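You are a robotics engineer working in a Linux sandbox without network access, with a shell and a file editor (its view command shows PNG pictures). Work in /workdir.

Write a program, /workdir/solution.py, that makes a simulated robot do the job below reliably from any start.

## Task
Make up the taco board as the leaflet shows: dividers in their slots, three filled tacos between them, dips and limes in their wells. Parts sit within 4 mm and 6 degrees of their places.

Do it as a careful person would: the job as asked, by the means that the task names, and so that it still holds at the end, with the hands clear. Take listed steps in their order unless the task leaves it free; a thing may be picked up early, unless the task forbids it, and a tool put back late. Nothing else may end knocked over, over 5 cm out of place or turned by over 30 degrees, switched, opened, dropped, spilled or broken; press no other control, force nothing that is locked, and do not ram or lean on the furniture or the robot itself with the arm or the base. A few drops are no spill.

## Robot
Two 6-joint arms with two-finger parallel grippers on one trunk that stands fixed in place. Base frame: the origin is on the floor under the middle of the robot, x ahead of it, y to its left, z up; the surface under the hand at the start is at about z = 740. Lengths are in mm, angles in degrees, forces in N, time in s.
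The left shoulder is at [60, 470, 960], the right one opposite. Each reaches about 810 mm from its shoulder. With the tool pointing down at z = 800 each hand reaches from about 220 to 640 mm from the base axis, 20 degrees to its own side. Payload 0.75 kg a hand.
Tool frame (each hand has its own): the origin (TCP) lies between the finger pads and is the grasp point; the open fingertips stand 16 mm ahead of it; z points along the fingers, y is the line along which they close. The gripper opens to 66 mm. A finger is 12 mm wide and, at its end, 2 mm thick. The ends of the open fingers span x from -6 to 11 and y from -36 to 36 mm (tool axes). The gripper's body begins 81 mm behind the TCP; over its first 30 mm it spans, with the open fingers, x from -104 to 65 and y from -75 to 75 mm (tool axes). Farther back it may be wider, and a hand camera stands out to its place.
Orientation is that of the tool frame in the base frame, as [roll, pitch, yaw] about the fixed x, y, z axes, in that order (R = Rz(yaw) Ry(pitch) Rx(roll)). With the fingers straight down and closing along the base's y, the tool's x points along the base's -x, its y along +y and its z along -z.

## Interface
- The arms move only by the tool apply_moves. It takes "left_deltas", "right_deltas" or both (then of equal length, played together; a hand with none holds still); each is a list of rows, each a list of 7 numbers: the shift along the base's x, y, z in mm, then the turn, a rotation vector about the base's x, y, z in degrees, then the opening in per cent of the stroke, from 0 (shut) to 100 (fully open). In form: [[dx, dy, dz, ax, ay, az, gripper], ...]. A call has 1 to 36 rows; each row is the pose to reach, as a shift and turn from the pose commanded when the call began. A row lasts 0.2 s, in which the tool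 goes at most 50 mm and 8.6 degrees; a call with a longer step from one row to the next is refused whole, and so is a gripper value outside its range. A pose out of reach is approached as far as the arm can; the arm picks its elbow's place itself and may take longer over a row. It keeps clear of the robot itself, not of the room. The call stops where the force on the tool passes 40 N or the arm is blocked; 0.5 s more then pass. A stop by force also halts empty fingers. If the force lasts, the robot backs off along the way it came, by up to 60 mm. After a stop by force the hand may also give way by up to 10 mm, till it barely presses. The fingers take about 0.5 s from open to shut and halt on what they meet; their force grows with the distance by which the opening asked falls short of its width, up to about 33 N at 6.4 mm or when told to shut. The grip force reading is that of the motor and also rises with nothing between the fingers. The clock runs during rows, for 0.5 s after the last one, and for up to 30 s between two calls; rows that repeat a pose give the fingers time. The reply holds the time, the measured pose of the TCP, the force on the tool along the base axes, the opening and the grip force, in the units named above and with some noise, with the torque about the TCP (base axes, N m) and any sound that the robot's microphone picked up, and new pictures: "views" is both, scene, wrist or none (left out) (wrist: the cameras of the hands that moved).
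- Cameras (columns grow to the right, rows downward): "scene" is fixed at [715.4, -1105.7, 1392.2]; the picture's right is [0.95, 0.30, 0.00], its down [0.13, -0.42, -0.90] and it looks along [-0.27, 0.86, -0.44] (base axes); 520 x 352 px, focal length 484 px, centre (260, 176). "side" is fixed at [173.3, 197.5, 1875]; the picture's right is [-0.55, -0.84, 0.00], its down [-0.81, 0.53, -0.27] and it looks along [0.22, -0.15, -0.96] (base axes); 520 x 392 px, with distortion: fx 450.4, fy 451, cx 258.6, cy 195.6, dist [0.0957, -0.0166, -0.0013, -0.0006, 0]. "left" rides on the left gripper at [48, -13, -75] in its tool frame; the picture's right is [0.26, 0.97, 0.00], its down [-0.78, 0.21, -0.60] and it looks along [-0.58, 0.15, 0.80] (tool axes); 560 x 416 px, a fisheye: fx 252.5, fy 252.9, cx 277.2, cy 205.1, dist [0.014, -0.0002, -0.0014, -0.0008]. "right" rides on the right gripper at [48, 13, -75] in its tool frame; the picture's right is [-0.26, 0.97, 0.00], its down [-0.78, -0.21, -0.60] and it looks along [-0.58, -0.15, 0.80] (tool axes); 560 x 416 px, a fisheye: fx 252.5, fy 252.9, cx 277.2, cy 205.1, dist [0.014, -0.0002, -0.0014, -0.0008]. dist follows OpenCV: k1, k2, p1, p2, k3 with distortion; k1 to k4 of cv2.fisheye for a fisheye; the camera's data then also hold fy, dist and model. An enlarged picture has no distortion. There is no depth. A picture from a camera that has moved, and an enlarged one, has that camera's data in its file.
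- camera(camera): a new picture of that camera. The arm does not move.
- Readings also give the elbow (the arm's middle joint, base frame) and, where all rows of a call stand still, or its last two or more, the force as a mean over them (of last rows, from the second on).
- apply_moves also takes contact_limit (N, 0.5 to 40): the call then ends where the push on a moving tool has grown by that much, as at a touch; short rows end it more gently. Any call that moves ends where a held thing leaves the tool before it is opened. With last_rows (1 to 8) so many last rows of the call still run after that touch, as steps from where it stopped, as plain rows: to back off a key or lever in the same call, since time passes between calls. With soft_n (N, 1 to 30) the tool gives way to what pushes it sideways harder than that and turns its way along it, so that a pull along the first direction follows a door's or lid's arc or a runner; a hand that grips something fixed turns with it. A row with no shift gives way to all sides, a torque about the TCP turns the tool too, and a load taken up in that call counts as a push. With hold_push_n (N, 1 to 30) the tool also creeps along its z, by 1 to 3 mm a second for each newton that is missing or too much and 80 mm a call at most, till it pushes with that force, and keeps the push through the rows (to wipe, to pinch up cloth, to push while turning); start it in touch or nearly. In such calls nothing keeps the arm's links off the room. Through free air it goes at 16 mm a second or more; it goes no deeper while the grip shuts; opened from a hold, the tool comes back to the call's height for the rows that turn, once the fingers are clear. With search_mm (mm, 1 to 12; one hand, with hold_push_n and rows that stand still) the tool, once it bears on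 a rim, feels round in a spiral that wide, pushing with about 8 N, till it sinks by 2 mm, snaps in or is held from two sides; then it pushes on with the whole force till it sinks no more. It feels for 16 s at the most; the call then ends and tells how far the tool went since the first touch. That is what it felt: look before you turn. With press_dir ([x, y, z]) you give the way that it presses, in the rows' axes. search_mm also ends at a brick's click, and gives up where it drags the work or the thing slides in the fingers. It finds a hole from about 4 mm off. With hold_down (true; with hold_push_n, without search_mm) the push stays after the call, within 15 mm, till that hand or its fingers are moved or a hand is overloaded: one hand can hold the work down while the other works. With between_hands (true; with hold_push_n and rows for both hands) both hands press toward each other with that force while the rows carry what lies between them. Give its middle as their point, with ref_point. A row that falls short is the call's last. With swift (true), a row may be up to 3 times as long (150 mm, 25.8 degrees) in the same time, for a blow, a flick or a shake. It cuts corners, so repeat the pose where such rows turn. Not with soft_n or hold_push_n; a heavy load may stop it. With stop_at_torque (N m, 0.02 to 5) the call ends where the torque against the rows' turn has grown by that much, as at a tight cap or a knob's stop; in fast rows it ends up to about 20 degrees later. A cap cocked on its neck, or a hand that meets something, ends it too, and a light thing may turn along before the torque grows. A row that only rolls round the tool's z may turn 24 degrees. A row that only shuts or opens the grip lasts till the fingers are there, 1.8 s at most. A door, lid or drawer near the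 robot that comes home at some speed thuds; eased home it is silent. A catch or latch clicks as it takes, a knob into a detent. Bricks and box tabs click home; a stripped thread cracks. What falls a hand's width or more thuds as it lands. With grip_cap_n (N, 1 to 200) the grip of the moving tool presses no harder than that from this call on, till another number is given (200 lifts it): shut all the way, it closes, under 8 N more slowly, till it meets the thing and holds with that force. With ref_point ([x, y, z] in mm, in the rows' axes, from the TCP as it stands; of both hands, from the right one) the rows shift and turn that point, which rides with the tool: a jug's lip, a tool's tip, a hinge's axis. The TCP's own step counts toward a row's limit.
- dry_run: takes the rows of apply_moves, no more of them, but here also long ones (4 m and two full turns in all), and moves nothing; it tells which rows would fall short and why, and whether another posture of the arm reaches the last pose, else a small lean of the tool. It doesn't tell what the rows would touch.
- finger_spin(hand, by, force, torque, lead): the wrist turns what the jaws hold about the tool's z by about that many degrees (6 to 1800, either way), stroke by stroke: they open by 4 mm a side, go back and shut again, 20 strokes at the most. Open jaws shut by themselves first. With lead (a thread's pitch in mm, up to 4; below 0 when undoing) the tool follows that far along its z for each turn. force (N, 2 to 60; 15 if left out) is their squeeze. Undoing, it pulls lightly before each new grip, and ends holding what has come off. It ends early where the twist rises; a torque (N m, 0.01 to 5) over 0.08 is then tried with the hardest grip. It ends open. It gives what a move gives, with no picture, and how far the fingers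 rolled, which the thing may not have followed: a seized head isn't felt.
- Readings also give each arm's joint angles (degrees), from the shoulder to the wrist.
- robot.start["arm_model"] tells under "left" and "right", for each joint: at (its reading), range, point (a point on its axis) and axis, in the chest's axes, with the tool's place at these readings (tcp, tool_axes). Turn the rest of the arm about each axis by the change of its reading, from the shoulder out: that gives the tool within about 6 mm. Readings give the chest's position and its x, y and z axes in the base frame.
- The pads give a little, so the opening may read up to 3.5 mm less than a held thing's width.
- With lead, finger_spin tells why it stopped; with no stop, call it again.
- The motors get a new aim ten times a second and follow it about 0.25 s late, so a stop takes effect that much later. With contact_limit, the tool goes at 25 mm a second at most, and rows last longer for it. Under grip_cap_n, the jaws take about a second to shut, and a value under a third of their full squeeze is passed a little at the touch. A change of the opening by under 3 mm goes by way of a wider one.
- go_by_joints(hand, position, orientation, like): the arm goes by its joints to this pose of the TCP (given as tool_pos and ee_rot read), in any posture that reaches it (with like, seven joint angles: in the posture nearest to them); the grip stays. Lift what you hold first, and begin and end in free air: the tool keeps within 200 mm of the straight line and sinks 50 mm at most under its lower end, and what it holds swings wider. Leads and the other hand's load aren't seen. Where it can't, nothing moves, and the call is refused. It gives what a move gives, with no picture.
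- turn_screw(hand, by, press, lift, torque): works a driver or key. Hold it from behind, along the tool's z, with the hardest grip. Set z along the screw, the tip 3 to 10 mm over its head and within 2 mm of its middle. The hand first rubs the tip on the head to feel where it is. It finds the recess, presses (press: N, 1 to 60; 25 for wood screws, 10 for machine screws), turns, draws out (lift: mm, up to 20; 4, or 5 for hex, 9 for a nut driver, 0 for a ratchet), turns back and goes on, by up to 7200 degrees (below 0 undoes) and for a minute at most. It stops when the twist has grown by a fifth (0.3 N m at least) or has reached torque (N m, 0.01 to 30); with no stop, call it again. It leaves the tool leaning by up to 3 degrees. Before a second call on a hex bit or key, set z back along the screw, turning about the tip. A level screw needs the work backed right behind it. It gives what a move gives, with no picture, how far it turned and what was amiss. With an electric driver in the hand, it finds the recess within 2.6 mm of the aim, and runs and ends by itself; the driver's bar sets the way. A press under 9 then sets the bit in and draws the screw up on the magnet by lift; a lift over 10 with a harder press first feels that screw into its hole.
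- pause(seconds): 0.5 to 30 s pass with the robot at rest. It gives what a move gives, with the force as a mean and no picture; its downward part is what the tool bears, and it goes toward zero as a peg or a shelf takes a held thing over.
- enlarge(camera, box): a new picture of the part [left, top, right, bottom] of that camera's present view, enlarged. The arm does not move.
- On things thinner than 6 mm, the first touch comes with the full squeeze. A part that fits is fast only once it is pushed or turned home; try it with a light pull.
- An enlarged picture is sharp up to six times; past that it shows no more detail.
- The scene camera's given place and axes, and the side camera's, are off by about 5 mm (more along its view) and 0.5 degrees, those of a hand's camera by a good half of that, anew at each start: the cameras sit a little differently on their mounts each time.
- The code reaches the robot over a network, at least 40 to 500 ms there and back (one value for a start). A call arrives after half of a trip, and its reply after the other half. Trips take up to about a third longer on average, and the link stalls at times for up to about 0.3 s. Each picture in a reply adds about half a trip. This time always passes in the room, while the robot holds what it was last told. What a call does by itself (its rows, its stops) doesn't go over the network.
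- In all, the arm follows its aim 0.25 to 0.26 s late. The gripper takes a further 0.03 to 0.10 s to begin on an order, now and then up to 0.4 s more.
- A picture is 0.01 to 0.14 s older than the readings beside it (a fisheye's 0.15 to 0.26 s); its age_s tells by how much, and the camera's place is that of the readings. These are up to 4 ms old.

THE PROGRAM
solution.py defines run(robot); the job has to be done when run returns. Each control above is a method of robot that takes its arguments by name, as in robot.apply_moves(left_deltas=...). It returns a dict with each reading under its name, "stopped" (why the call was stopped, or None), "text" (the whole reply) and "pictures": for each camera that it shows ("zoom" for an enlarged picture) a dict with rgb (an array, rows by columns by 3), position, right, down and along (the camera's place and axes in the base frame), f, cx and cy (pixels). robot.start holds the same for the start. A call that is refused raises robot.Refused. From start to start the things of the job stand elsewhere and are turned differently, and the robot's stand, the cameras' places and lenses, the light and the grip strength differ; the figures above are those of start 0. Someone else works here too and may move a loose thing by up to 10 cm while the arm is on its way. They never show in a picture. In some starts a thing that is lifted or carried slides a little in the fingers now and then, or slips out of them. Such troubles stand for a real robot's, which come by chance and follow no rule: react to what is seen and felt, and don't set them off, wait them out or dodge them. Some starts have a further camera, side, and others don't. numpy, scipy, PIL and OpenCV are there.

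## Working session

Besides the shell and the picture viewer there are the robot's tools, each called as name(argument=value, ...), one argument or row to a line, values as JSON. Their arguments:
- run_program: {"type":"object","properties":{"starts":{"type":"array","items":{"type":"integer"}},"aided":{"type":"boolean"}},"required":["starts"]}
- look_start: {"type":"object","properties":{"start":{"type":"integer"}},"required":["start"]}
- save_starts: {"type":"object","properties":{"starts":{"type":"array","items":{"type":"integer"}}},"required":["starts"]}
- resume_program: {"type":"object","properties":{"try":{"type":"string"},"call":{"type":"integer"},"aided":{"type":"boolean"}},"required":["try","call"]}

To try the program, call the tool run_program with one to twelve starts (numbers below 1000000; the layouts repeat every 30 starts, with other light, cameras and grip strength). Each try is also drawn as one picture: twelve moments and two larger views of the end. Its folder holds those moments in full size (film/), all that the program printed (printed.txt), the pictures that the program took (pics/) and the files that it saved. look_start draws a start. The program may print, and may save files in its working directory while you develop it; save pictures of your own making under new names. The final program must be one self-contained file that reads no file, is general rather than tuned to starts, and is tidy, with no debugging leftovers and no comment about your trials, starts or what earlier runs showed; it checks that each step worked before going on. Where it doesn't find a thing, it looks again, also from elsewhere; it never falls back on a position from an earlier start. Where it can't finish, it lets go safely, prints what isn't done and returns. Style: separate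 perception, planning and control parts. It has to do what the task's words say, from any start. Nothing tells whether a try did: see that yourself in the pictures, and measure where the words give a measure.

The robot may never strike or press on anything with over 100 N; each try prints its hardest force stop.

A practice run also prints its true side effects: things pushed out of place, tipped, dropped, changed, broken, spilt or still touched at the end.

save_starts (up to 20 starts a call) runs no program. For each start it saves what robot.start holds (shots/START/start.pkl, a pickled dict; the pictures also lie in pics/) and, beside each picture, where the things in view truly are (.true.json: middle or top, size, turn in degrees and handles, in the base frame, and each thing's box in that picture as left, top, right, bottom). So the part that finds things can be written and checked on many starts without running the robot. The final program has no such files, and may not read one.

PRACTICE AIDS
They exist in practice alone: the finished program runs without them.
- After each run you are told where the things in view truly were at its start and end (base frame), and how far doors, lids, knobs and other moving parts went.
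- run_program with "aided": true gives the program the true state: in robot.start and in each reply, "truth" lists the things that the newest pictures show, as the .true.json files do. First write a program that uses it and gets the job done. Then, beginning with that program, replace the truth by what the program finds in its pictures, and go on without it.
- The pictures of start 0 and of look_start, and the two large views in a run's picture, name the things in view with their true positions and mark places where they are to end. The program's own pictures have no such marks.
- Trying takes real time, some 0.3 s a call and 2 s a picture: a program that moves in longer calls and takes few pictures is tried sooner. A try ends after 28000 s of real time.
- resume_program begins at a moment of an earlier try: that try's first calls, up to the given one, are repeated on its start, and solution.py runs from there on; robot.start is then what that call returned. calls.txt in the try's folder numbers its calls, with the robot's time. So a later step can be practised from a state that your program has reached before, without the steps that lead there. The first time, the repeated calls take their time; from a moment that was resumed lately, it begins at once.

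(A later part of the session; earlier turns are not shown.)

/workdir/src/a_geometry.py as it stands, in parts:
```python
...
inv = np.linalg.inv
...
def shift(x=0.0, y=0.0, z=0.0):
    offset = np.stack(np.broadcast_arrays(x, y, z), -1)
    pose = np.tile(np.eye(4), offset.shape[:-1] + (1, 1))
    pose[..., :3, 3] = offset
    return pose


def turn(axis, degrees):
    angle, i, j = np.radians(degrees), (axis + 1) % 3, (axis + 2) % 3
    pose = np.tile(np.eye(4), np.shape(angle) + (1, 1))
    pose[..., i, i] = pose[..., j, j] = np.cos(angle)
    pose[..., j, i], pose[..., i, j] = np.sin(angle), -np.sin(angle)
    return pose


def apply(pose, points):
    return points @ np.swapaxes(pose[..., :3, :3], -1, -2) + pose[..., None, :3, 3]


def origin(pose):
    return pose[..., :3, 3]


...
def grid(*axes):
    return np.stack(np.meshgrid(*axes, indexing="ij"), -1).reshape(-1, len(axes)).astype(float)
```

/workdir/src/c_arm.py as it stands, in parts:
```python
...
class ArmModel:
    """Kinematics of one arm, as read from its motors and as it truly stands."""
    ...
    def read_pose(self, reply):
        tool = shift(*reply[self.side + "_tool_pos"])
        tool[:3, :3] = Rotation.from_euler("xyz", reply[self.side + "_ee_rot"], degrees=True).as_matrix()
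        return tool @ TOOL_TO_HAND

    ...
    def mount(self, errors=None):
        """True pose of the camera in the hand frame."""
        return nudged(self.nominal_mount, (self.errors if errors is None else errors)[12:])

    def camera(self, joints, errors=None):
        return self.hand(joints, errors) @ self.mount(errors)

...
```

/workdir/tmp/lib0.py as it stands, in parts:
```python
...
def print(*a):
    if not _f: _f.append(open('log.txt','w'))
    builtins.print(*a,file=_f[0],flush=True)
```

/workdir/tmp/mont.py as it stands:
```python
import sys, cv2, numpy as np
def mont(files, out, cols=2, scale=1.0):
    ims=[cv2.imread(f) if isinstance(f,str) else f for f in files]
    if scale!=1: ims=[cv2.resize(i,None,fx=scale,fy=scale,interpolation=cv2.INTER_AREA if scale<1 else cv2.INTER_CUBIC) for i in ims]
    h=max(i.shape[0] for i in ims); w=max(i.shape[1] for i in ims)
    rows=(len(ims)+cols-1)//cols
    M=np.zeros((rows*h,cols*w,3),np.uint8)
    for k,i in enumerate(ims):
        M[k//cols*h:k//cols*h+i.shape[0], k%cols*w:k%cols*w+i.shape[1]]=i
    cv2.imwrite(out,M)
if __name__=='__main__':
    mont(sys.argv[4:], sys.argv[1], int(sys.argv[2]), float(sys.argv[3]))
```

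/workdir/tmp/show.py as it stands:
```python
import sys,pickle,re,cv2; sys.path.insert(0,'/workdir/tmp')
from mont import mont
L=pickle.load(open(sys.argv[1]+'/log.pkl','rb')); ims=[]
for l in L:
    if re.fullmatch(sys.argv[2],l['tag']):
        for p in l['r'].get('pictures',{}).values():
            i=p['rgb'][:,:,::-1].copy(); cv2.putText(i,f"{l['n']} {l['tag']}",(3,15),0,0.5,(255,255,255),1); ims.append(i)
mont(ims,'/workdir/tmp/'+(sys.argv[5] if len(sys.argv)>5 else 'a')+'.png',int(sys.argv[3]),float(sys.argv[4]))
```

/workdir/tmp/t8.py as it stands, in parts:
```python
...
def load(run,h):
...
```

```bash
cd /workdir; cat > tmp/fing.py <<'E'
import sys,pickle,glob; sys.path.insert(0,'/workdir/tmp')
from scipy.optimize import least_squares
from mont import mont
exec(open('src/a_geometry.py').read()); exec(open('src/c_arm.py').read())
np.set_printoptions(precision=2,suppress=True,linewidth=220)
def cam(p):
    c=shift(*p['position']); u,_,v=np.linalg.svd(np.transpose([p['right'],p['down'],p['along']])); c[:3,:3]=u@v; return c
E=pickle.load(open('tmp/boot.pkl','rb')); D=[]
v,u=np.mgrid[100:400:5,0:560:5]; a_,b_=(u-277.2)/252.5,(v-205.1)/252.9; td=np.hypot(a_,b_); th=td/(1+.014*td**2-.0002*td**4-.0014*td**6-.0008*td**8); ok=td<1.03
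rays=np.stack([a_/td*np.sin(th),b_/td*np.sin(th),np.cos(th)],-1)[ok]; u,v=u[ok],v[ok]
for f in sorted(glob.glob('runs/00[89]_*/log.pkl')):
    st,L=pickle.load(open(f,'rb'))
    for side in('left','right'):
        a=ArmModel(side,st); a.nominal_mount=inv(a.read_pose(st))@cam(st['pictures'][side]); a.errors=E[f,side]; M=a.mount()
        P=[l for l in L if l['side']==side]
        dark=lambda i:(i.max(2)<110)&(i[...,0].astype(int)-i[...,2]<14)
        m=np.mean([dark(l['picture']['rgb']) for l in P[:-1]],0)>.6
        D.append((origin(M),rays@M[:3,:3].T,66,m[v,u],P[0]['picture']['rgb'],1)); D.append((origin(M),rays@M[:3,:3].T,P[-1]['opening'],dark(P[-1]['picture']['rgb'])[v,u],P[-1]['picture']['rgb'],.7))
def pen(planes,eye,d):
    h=planes[:,:3]@eye+planes[:,3]; s=d@planes[:,:3].T; t=-h/np.where(abs(s)<1e-9,1e-9,s)
    return np.where(s>0,t,1e3).min(1)-np.maximum(np.where(s<0,t,0).max(1),0)
def pieces(x):
    z0,w0,ws,y0,t0,ts,h,k,cy,cz,r,y1,z1,k2=x
    A=np.array([[0,0,-1,z0],[1,0,-ws,-w0],[-1,0,-ws,-w0],[0,-1,0,y0],[0,1,-ts,-t0],[0,0,1,-h]])
    B=np.array([[1,0,0,-k],[-1,0,0,-k],[0,0,1,-130]]+[[0,np.cos(t),np.sin(t),-r-cy*np.cos(t)-cz*np.sin(t)] for t in np.radians([0,-30,-60,-90,-135,-180])])
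    C=np.array([[1,0,0,-k2],[-1,0,0,-k2],[0,0,1,-130],[0,0,-1,z1],[0,-1,0,y1],[0,1,0,-cy]])
    return A,B,C
def pred(x,d):
    eye,r,o=d[:3]; return np.max([pen(p,eye*[1,s,1]-[0,o/2,0],r*[1,s,1]) for s in(1,-1) for p in pieces(x)],0)
x=np.array([0,6,.38,0,2,.41,62,26,22,58,7,6,60,24.])
for sc in(3,1):
    DD=[]
    for d in D[::3]:
        m=abs(pred(x,d))<sc*8; DD.append((d[0],d[1][m],d[2],d[3][m],0,d[5]))
    o=least_squares(lambda x:np.concatenate([(0.5+.5*np.tanh(pred(x,d)/sc)-d[3])*d[5] for d in DD]),x,diff_step=1e-3,max_nfev=12); x=o.x; print(x,o.cost)
ims=[]
for d in D[:48:5][:9]:
    i=d[4][:,:,::-1].copy(); m=pred(x,d)>0; i[v[m],u[m]]=(0,255,0); i[v[m]+1,u[m]]=(0,255,0); ims.append(i[100:])
mont(ims,'tmp/a.png',3)
E
time python3 tmp/fing.py
```

```text
[ 33.77 -21.88  27.04  26.79 209.07  -4.28  31.64  -0.43   3.28  54.81  11.7    6.02 172.46  20.66] 4299.865996568999
[204.07 -21.88  27.04 -90.91 213.33  31.41 224.01  -0.    12.3   56.45  19.23   6.02 172.46  20.66] 4242.965212428966
real	0m12.653s
user	0m15.519s
sys	0m0.156s
```

View /workdir/tmp/a.png

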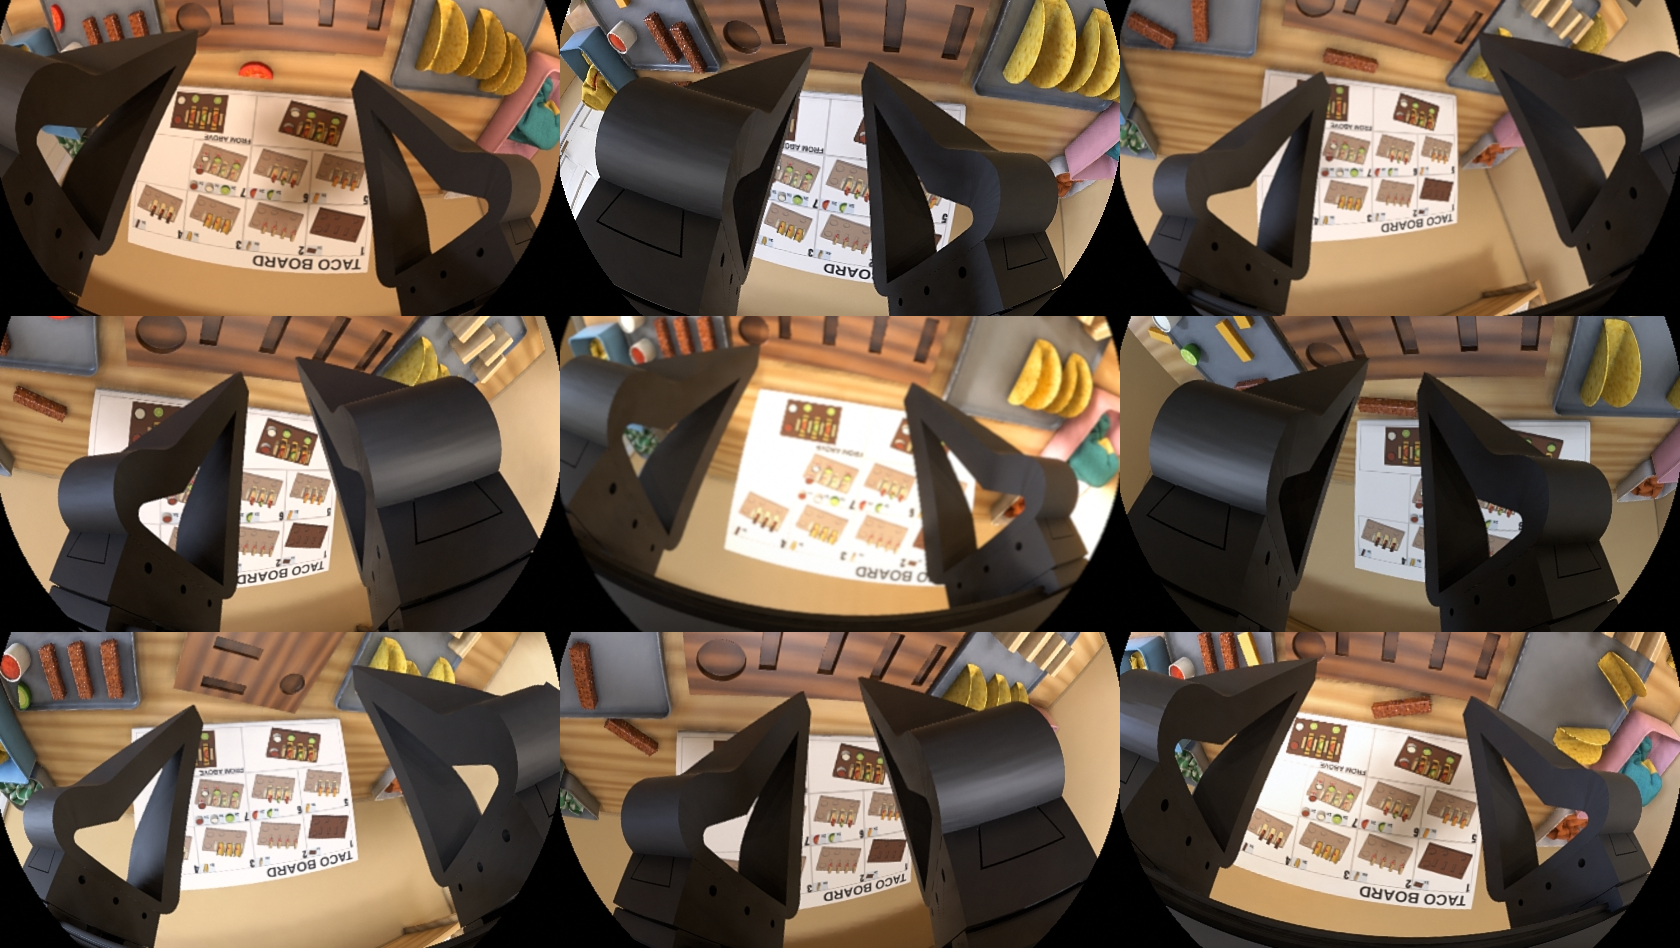

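```bash
cd /workdir; python3 - <<'E'
s=open('tmp/fing.py').read()
s=s.replace("o=least_squares(lambda x:np.concatenate([(0.5+.5*np.tanh(pred(x,d)/sc)-d[3])*d[5] for d in DD]),x,diff_step=1e-3,max_nfev=12); x=o.x; print(x,o.cost)",
"SG=np.array([1,1,.05,.5,.5,.05,3,3,3,3,2,3,3,3]); o=least_squares(lambda y:np.concatenate([(0.5+.5*np.tanh(pred(x+y*SG,d)/sc)-d[3])*d[5] for d in DD]+[y]),0*x,max_nfev=20); x=x+o.x*SG; print(x,o.cost)").replace("for sc in(3,1):","for sc in(3,1.5,.7):")
open('tmp/fing.py','w').write(s)
E
time python3 tmp/fing.py
```

```text
[-0.03  4.98  0.16  3.71  1.74  0.42 58.52 17.77 22.05 60.07  7.73  8.05 57.39 17.64] 3010.069481691313
[-0.03  5.53  0.15  4.17  1.28  0.32 58.22 17.86 21.7  60.22  7.56  8.82 56.19 19.29] 2025.648939756973
[-0.03  5.59  0.16  4.18  1.51  0.27 57.82 17.7  23.55 58.3   5.5   9.12 56.17 19.75] 1277.500340502223
real	0m28.021s
user	0m34.285s
sys	0m0.548s
```

View /workdir/tmp/a.png

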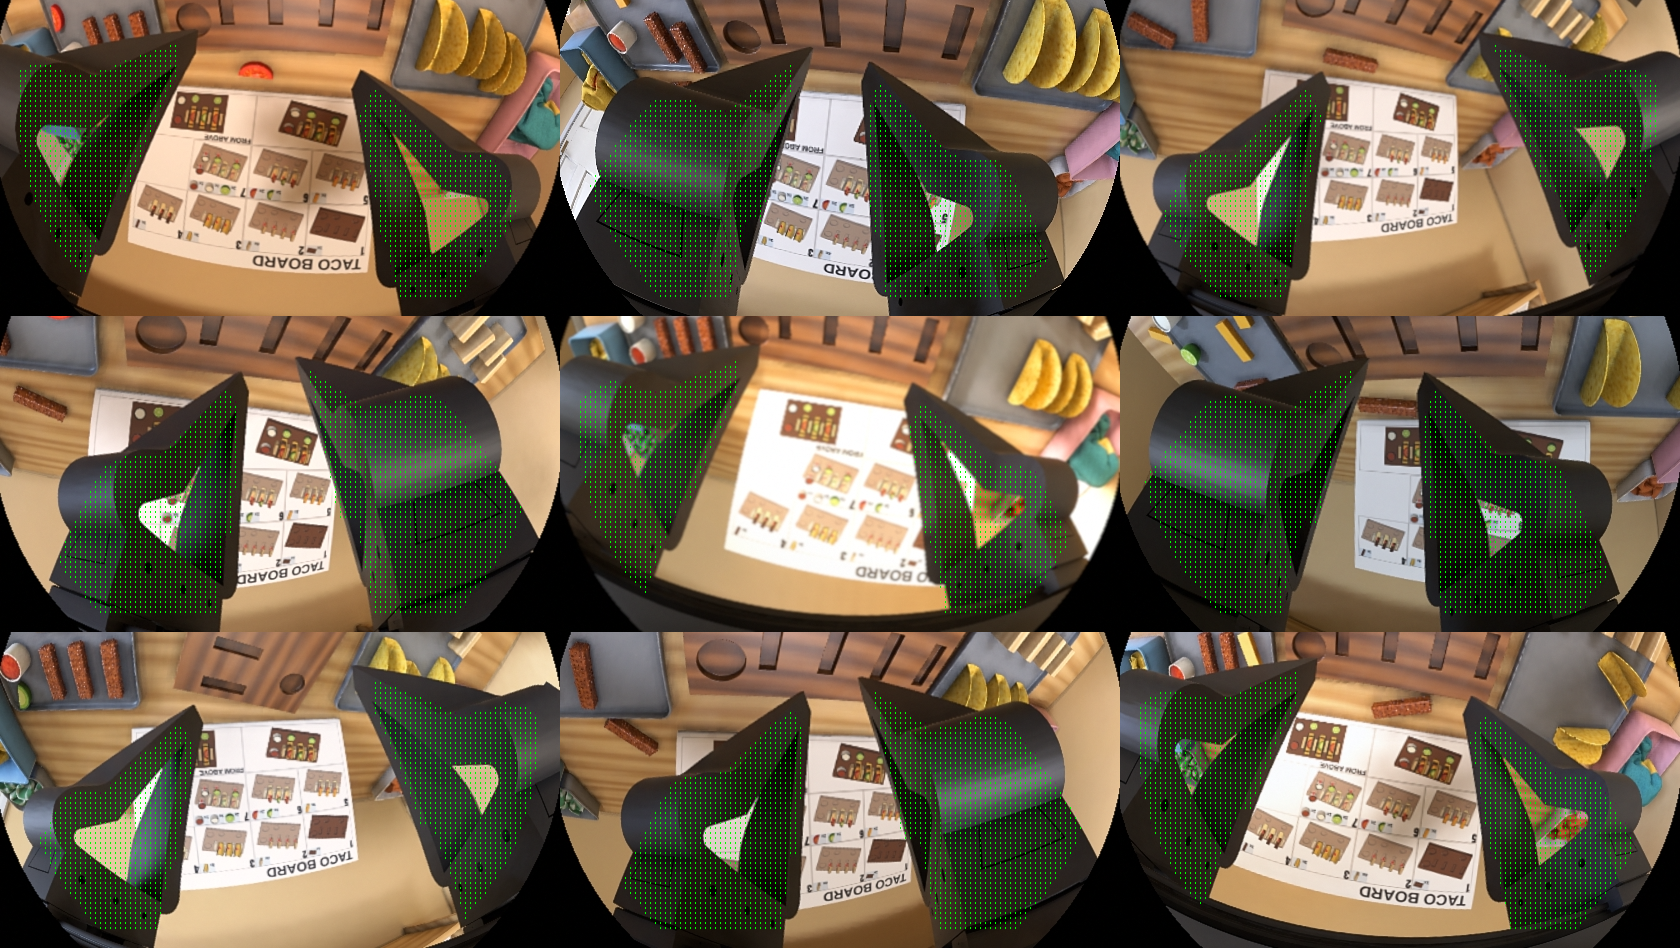

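```bash
cd /workdir; python3 - <<'E'
s=open('tmp/fing.py').read()
s=s.replace("dark=lambda i:(i.max(2)<110)&(i[...,0].astype(int)-i[...,2]<14)","from scipy.ndimage import binary_fill_holes as F, binary_opening as O\n        dark=lambda i:O((i.max(2)<105)&(i[...,0].astype(int)-i[...,2]<22),np.ones((3,3)))")
s=s.replace("m=np.mean([dark(l['picture']['rgb']) for l in P[:-1]],0)>.6","m=fill(np.mean([dark(l['picture']['rgb']) for l in P[:-1]],0)>.6)").replace("dark(P[-1]['picture']['rgb'])[v,u]","fill(dark(P[-1]['picture']['rgb']))[v,u]")
s=s.replace("E=pickle","def fill(m):\n    n,l,s,c=cv2.connectedComponentsWithStats((~m).astype('u1'),connectivity=4); return m|((s[:,4]<6000)&(c[:,1]>200))[l]\nE=pickle")
s=s.replace("100:400:5,0:560:5","100:330:3,0:560:3").replace("for d in D[:48:5][:9]:","for d in D[:48:5][:6]:").replace("; i[v[m]+1,u[m]]=(0,255,0)","").replace("i[100:]","i[100:330]")
open('tmp/fing.py','w').write(s)
E
time python3 tmp/fing.py
```

```text
[-3.1   6.32  0.15  3.06  4.08  0.65 57.47 24.36 18.53 64.77  4.99  6.37 55.45 21.56] 2567.945179524001
[-4.01  6.06  0.17  3.24  5.18  0.61 57.9  24.57 19.74 63.57  3.57  6.33 56.27 21.77] 2317.718575066976
[-4.4   5.98  0.17  3.26  5.53  0.59 58.55 24.66 19.85 63.3   3.31  6.33 56.65 21.97] 1535.366782916663
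real	0m49.491s
user	0m59.602s
sys	0m0.321s
```

View /workdir/tmp/a.png

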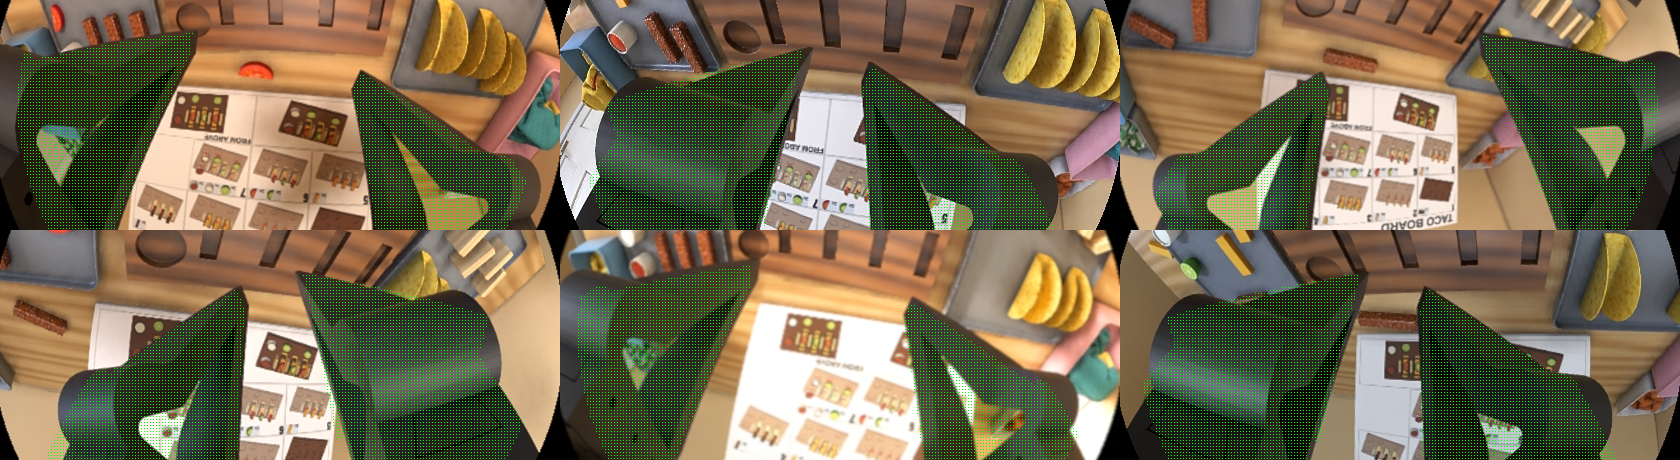

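```bash
cd /workdir; cat > tmp/fing2.py <<'E'
import sys,pickle,glob; sys.path.insert(0,'/workdir/tmp')
from mont import mont
exec(open('src/a_geometry.py').read()); exec(open('src/c_arm.py').read())
E=pickle.load(open('tmp/boot.pkl','rb')); ims=[]
def proj(P):
    r=np.hypot(P[:,0],P[:,1]); t=np.arctan2(r,P[:,2]); td=t*(1+.014*t**2-.0002*t**4-.0014*t**6-.0008*t**8); return P[:,:2]*(td/r)[:,None]*[252.5,252.9]+[277.2,205.1]
for f in sorted(glob.glob('runs/00[89]_*/log.pkl'))[1:3]:
    st,L=pickle.load(open(f,'rb'))
    for side in('left','right'):
        a=ArmModel(side,st); a.errors=E[f,side]; M=inv(a.mount()); P=[l for l in L if l['side']==side]
        for l in (P[0],P[-1]):
            i=cv2.resize((255*(l['picture']['rgb'][110:360,120:440,::-1]/255)**.55).astype('u1'),None,fx=1.5,fy=1.5,interpolation=2)
            for s in(1,-1):
                V=np.array([[sx*(6+.38*d),s*(l['opening']/2+t*(2+.41*d)),d] for d in(0,60) for sx,t in((-1,0),(1,0),(1,1),(-1,1))])
                for p,q in[(0,1),(1,2),(2,3),(3,0),(0,4),(1,5),(2,6),(3,7)]:
                    cv2.polylines(i,[((proj(apply(M,np.linspace(V[p],V[q],9)))-[120,110]+.5)*1.5*16-8).astype('i4')],0,(0,255,0) if p in(0,3) else (0,0,255),1,16,4)
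            ims.append(i)
mont(ims,'tmp/a.png',4)
E
python3 tmp/fing2.py; python3 tmp/show.py runs/006_start25 'f_[-0-9].*' 4 .9 b
```

```text
(no output)
```

View /workdir/tmp/a.png

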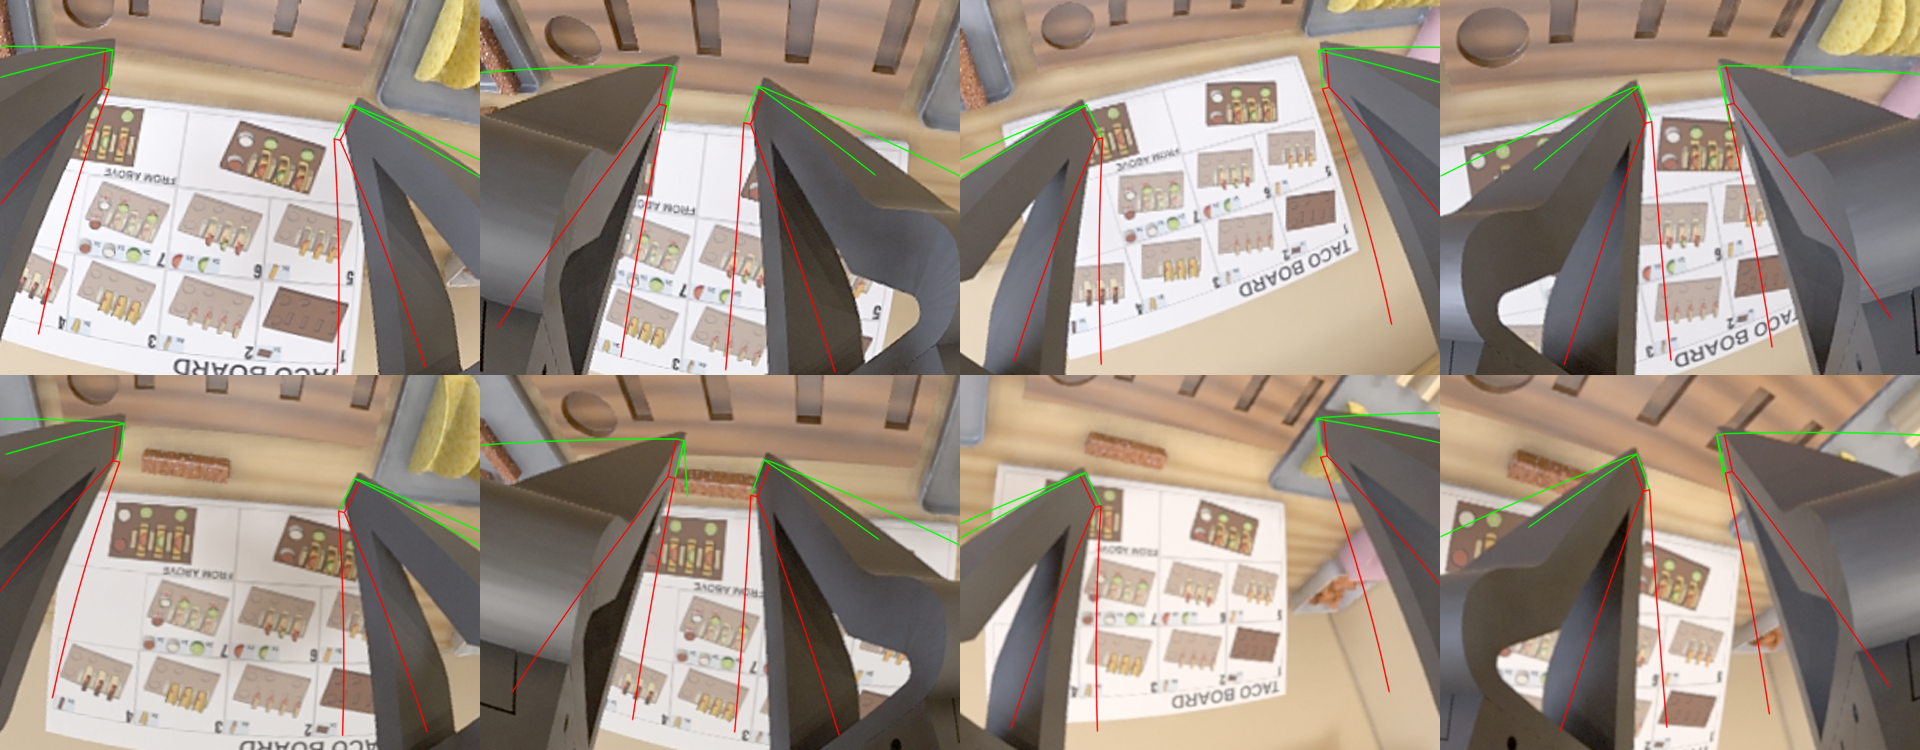

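View /workdir/tmp/b.png

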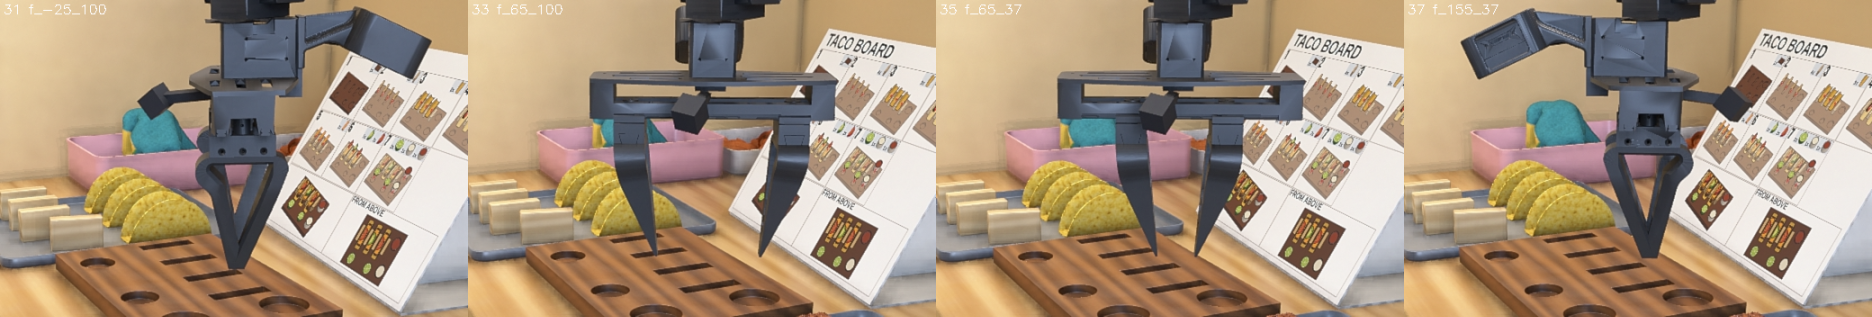

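```bash
cd /workdir; python3 - <<'E'
s=open('tmp/fing.py').read()
a=s.index('def pieces'); b=s.index('def pred')
s=s[:a]+'''def pieces(x):
    z0,w0,ws,y0,t0,ts,h,ys,cx,cz,r,y1,y2,k2=x
    A=np.array([[0,0,-1,z0],[1,0,-ws,-w0],[-1,0,-ws,-w0],[0,-1,ys,y0],[0,1,-ts,-t0],[0,0,1,-h]])
    B=np.array([[0,-1,0,y1],[0,1,0,-y2],[0,0,1,-130]]+[[s*np.cos(t),0,np.sin(t),-r-cx*np.cos(t)-cz*np.sin(t)] for t in np.radians([k2,0,-30,-60,-89]) for s in(1,-1)])
    return A,B
'''+s[b:]
s=s.replace("[0,6,.38,0,2,.41,62,26,22,58,7,6,60,24.]","[0,6.5,.3,0,2,.38,62,.09,20,60,8,5,25,45.]").replace("[1,1,.05,.5,.5,.05,3,3,3,3,2,3,3,3]","[.1,.3,.05,.2,.2,.05,3,.03,3,3,2,3,3,10]").replace("for sc in(3,1.5,.7)","for sc in(1.5,.7)")
open('tmp/fing.py','w').write(s)
E
time python3 tmp/fing.py
```

```text
[-0.11  6.34  0.24  2.06  2.29  0.46 66.67  0.07 17.69 63.22  7.86  7.26 27.66 27.08] 1629.5906650562272
[-0.33  6.79  0.23  2.48  2.64  0.41 68.31  0.06 20.36 63.68  5.6   7.42 28.67 30.13] 1209.0886380380093
real	0m19.206s
user	0m24.731s
sys	0m0.424s
```

View /workdir/tmp/a.png

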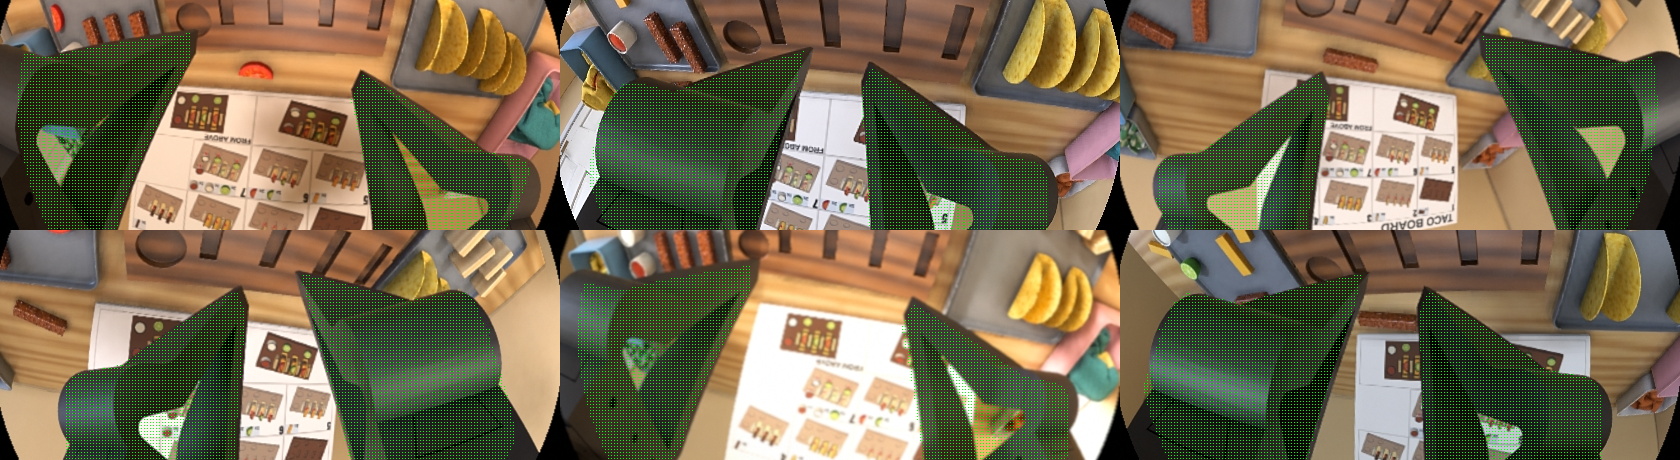

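```bash
cd /workdir; cat > tmp/col.py <<'E'
import sys,pickle,glob; sys.path.insert(0,'/workdir/tmp')
from mont import mont
exec(open('src/a_geometry.py').read()); exec(open('src/c_arm.py').read())
np.set_printoptions(precision=2,suppress=True,linewidth=220)
E=pickle.load(open('tmp/boot.pkl','rb')); ims=[]
def proj(P):
    r=np.hypot(P[:,0],P[:,1]); t=np.arctan2(r,P[:,2]); td=t*(1+.014*t**2-.0002*t**4-.0014*t**6-.0008*t**8); return P[:,:2]*(td/r)[:,None]*[252.5,252.9]+[277.2,205.1]
for f in sorted(glob.glob('runs/00[89]_*/log.pkl')):
    st,L=pickle.load(open(f,'rb')); b=st['truth'][0]; B=shift(*b['centre'][:2],764)@turn(Z,b['yaw']+90); o=[]
    for side in('left','right'):
        a=ArmModel(side,st); a.errors=E[f,side]; C=[]
        for l in L:
            if l['side']!=side: continue
            uv=proj(apply(inv(a.camera(l['joints']))@B,grid(range(-100,100,5),range(-150,150,5),[0]))).round().astype(int); m=(uv[:,1]>0)&(uv[:,1]<125)&(np.hypot(*(uv-[277,205]).T)<260)
            if m.sum()>200: C.append(np.median(l['picture']['rgb'][uv[m,1],uv[m,0]],0))
        C=np.array(C); o.append(f"{np.median(C,0).astype(int)} L {C[:,0].astype(int)} sd {np.std(np.log(C[:,[0,2]]/C[:,1:2]),0)}")
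    print(f[14:16],*o)
    ims.append(np.hstack([L[8]['picture']['rgb'][40:290,150:430,::-1],L[18]['picture']['rgb'][:250,30:400,::-1]]))
mont(ims,'tmp/a.png',3)
E
python3 tmp/col.py
```

```text
60 [159 100  69] L [166 159 160 150 158 163 159 150 164] sd [0.02 0.05] [129  86  59] L [125 135 126 126 134 123 136 132] sd [0.03 0.06]
62 [129  94  76] L [131 142 122 119 129 131 127 106 131] sd [0.01 0.02] [125  88  64] L [134 131 127 124 120 130 116 123] sd [0.02 0.03]
61 [127  89  67] L [121 129 122 122 133 130 136 132 117 126] sd [0.02 0.03] [143  96  64] L [148 145 136 144 120 134 143] sd [0.03 0.04]
63 [143 101  76] L [144 126 140 147 157 161 135 153 122 142] sd [0.03 0.04] [149 105  73] L [150 141 136 149 160 144 152] sd [0.02 0.05]
67 [151 106  80] L [146 154 152 144 150 155 148 151 154] sd [0.03 0.03] [139  95  72] L [147 133 138 139 139 149 126 136 154] sd [0.03 0.07]
69 [149  99  67] L [171 142 151 133 148 186 143 168] sd [0.01 0.02] [154 104  67] L [157 121 168 131 139 161 183 154 151] sd [0.03 0.03]
72 [117  88  72] L [124 117 111 119 128 133 110 115 117] sd [0.03 0.05] [143 104  82] L [147 143 144 141 142 152 125 162] sd [0.03 0.05]
74 [143 102  77] L [155 127 151 124 153 152 132 136 132 162] sd [0.01 0.03] [144 100  71] L [150 148 145 138 142 144 142 147] sd [0.02 0.02]
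75 [146 107  80] L [152 146 155 145 138 147 146 150] sd [0.03 0.06] [164 118  91] L [188 167 162 165 155 169 144 163] sd [0.04 0.07]
79 [140  97  72] L [145 140 126 140 148 146 134 136 131] sd [0.04 0.06] [144 104  78] L [154 153 132 137 152 140 129 148] sd [0.04 0.05]
82 [154 106  83] L [153 157 156 140 161 155 148 151 142 155] sd [0.01 0.03] [148 100  72] L [146 148 148 146 147 153 148] sd [0.01 0.03]
86 [143 104  76] L [144 119 151 142 140 148 141 156] sd [0.02 0.04] [173 121  82] L [181 173 163 171 161 180 182] sd [0.01 0.02]
87 [122  88  67] L [120 117 125 116 132 140 125 124 120 118] sd [0.02 0.02] [142  97  67] L [153 147 139 143 142 121 128 147] sd [0.02 0.03]
89 [165 106  72] L [162 176 154 165 159 178 141 160 170 169 168] sd [0.03 0.03] [137  91  57] L [137 145 134 141 129 137 148] sd [0.03 0.05]
```

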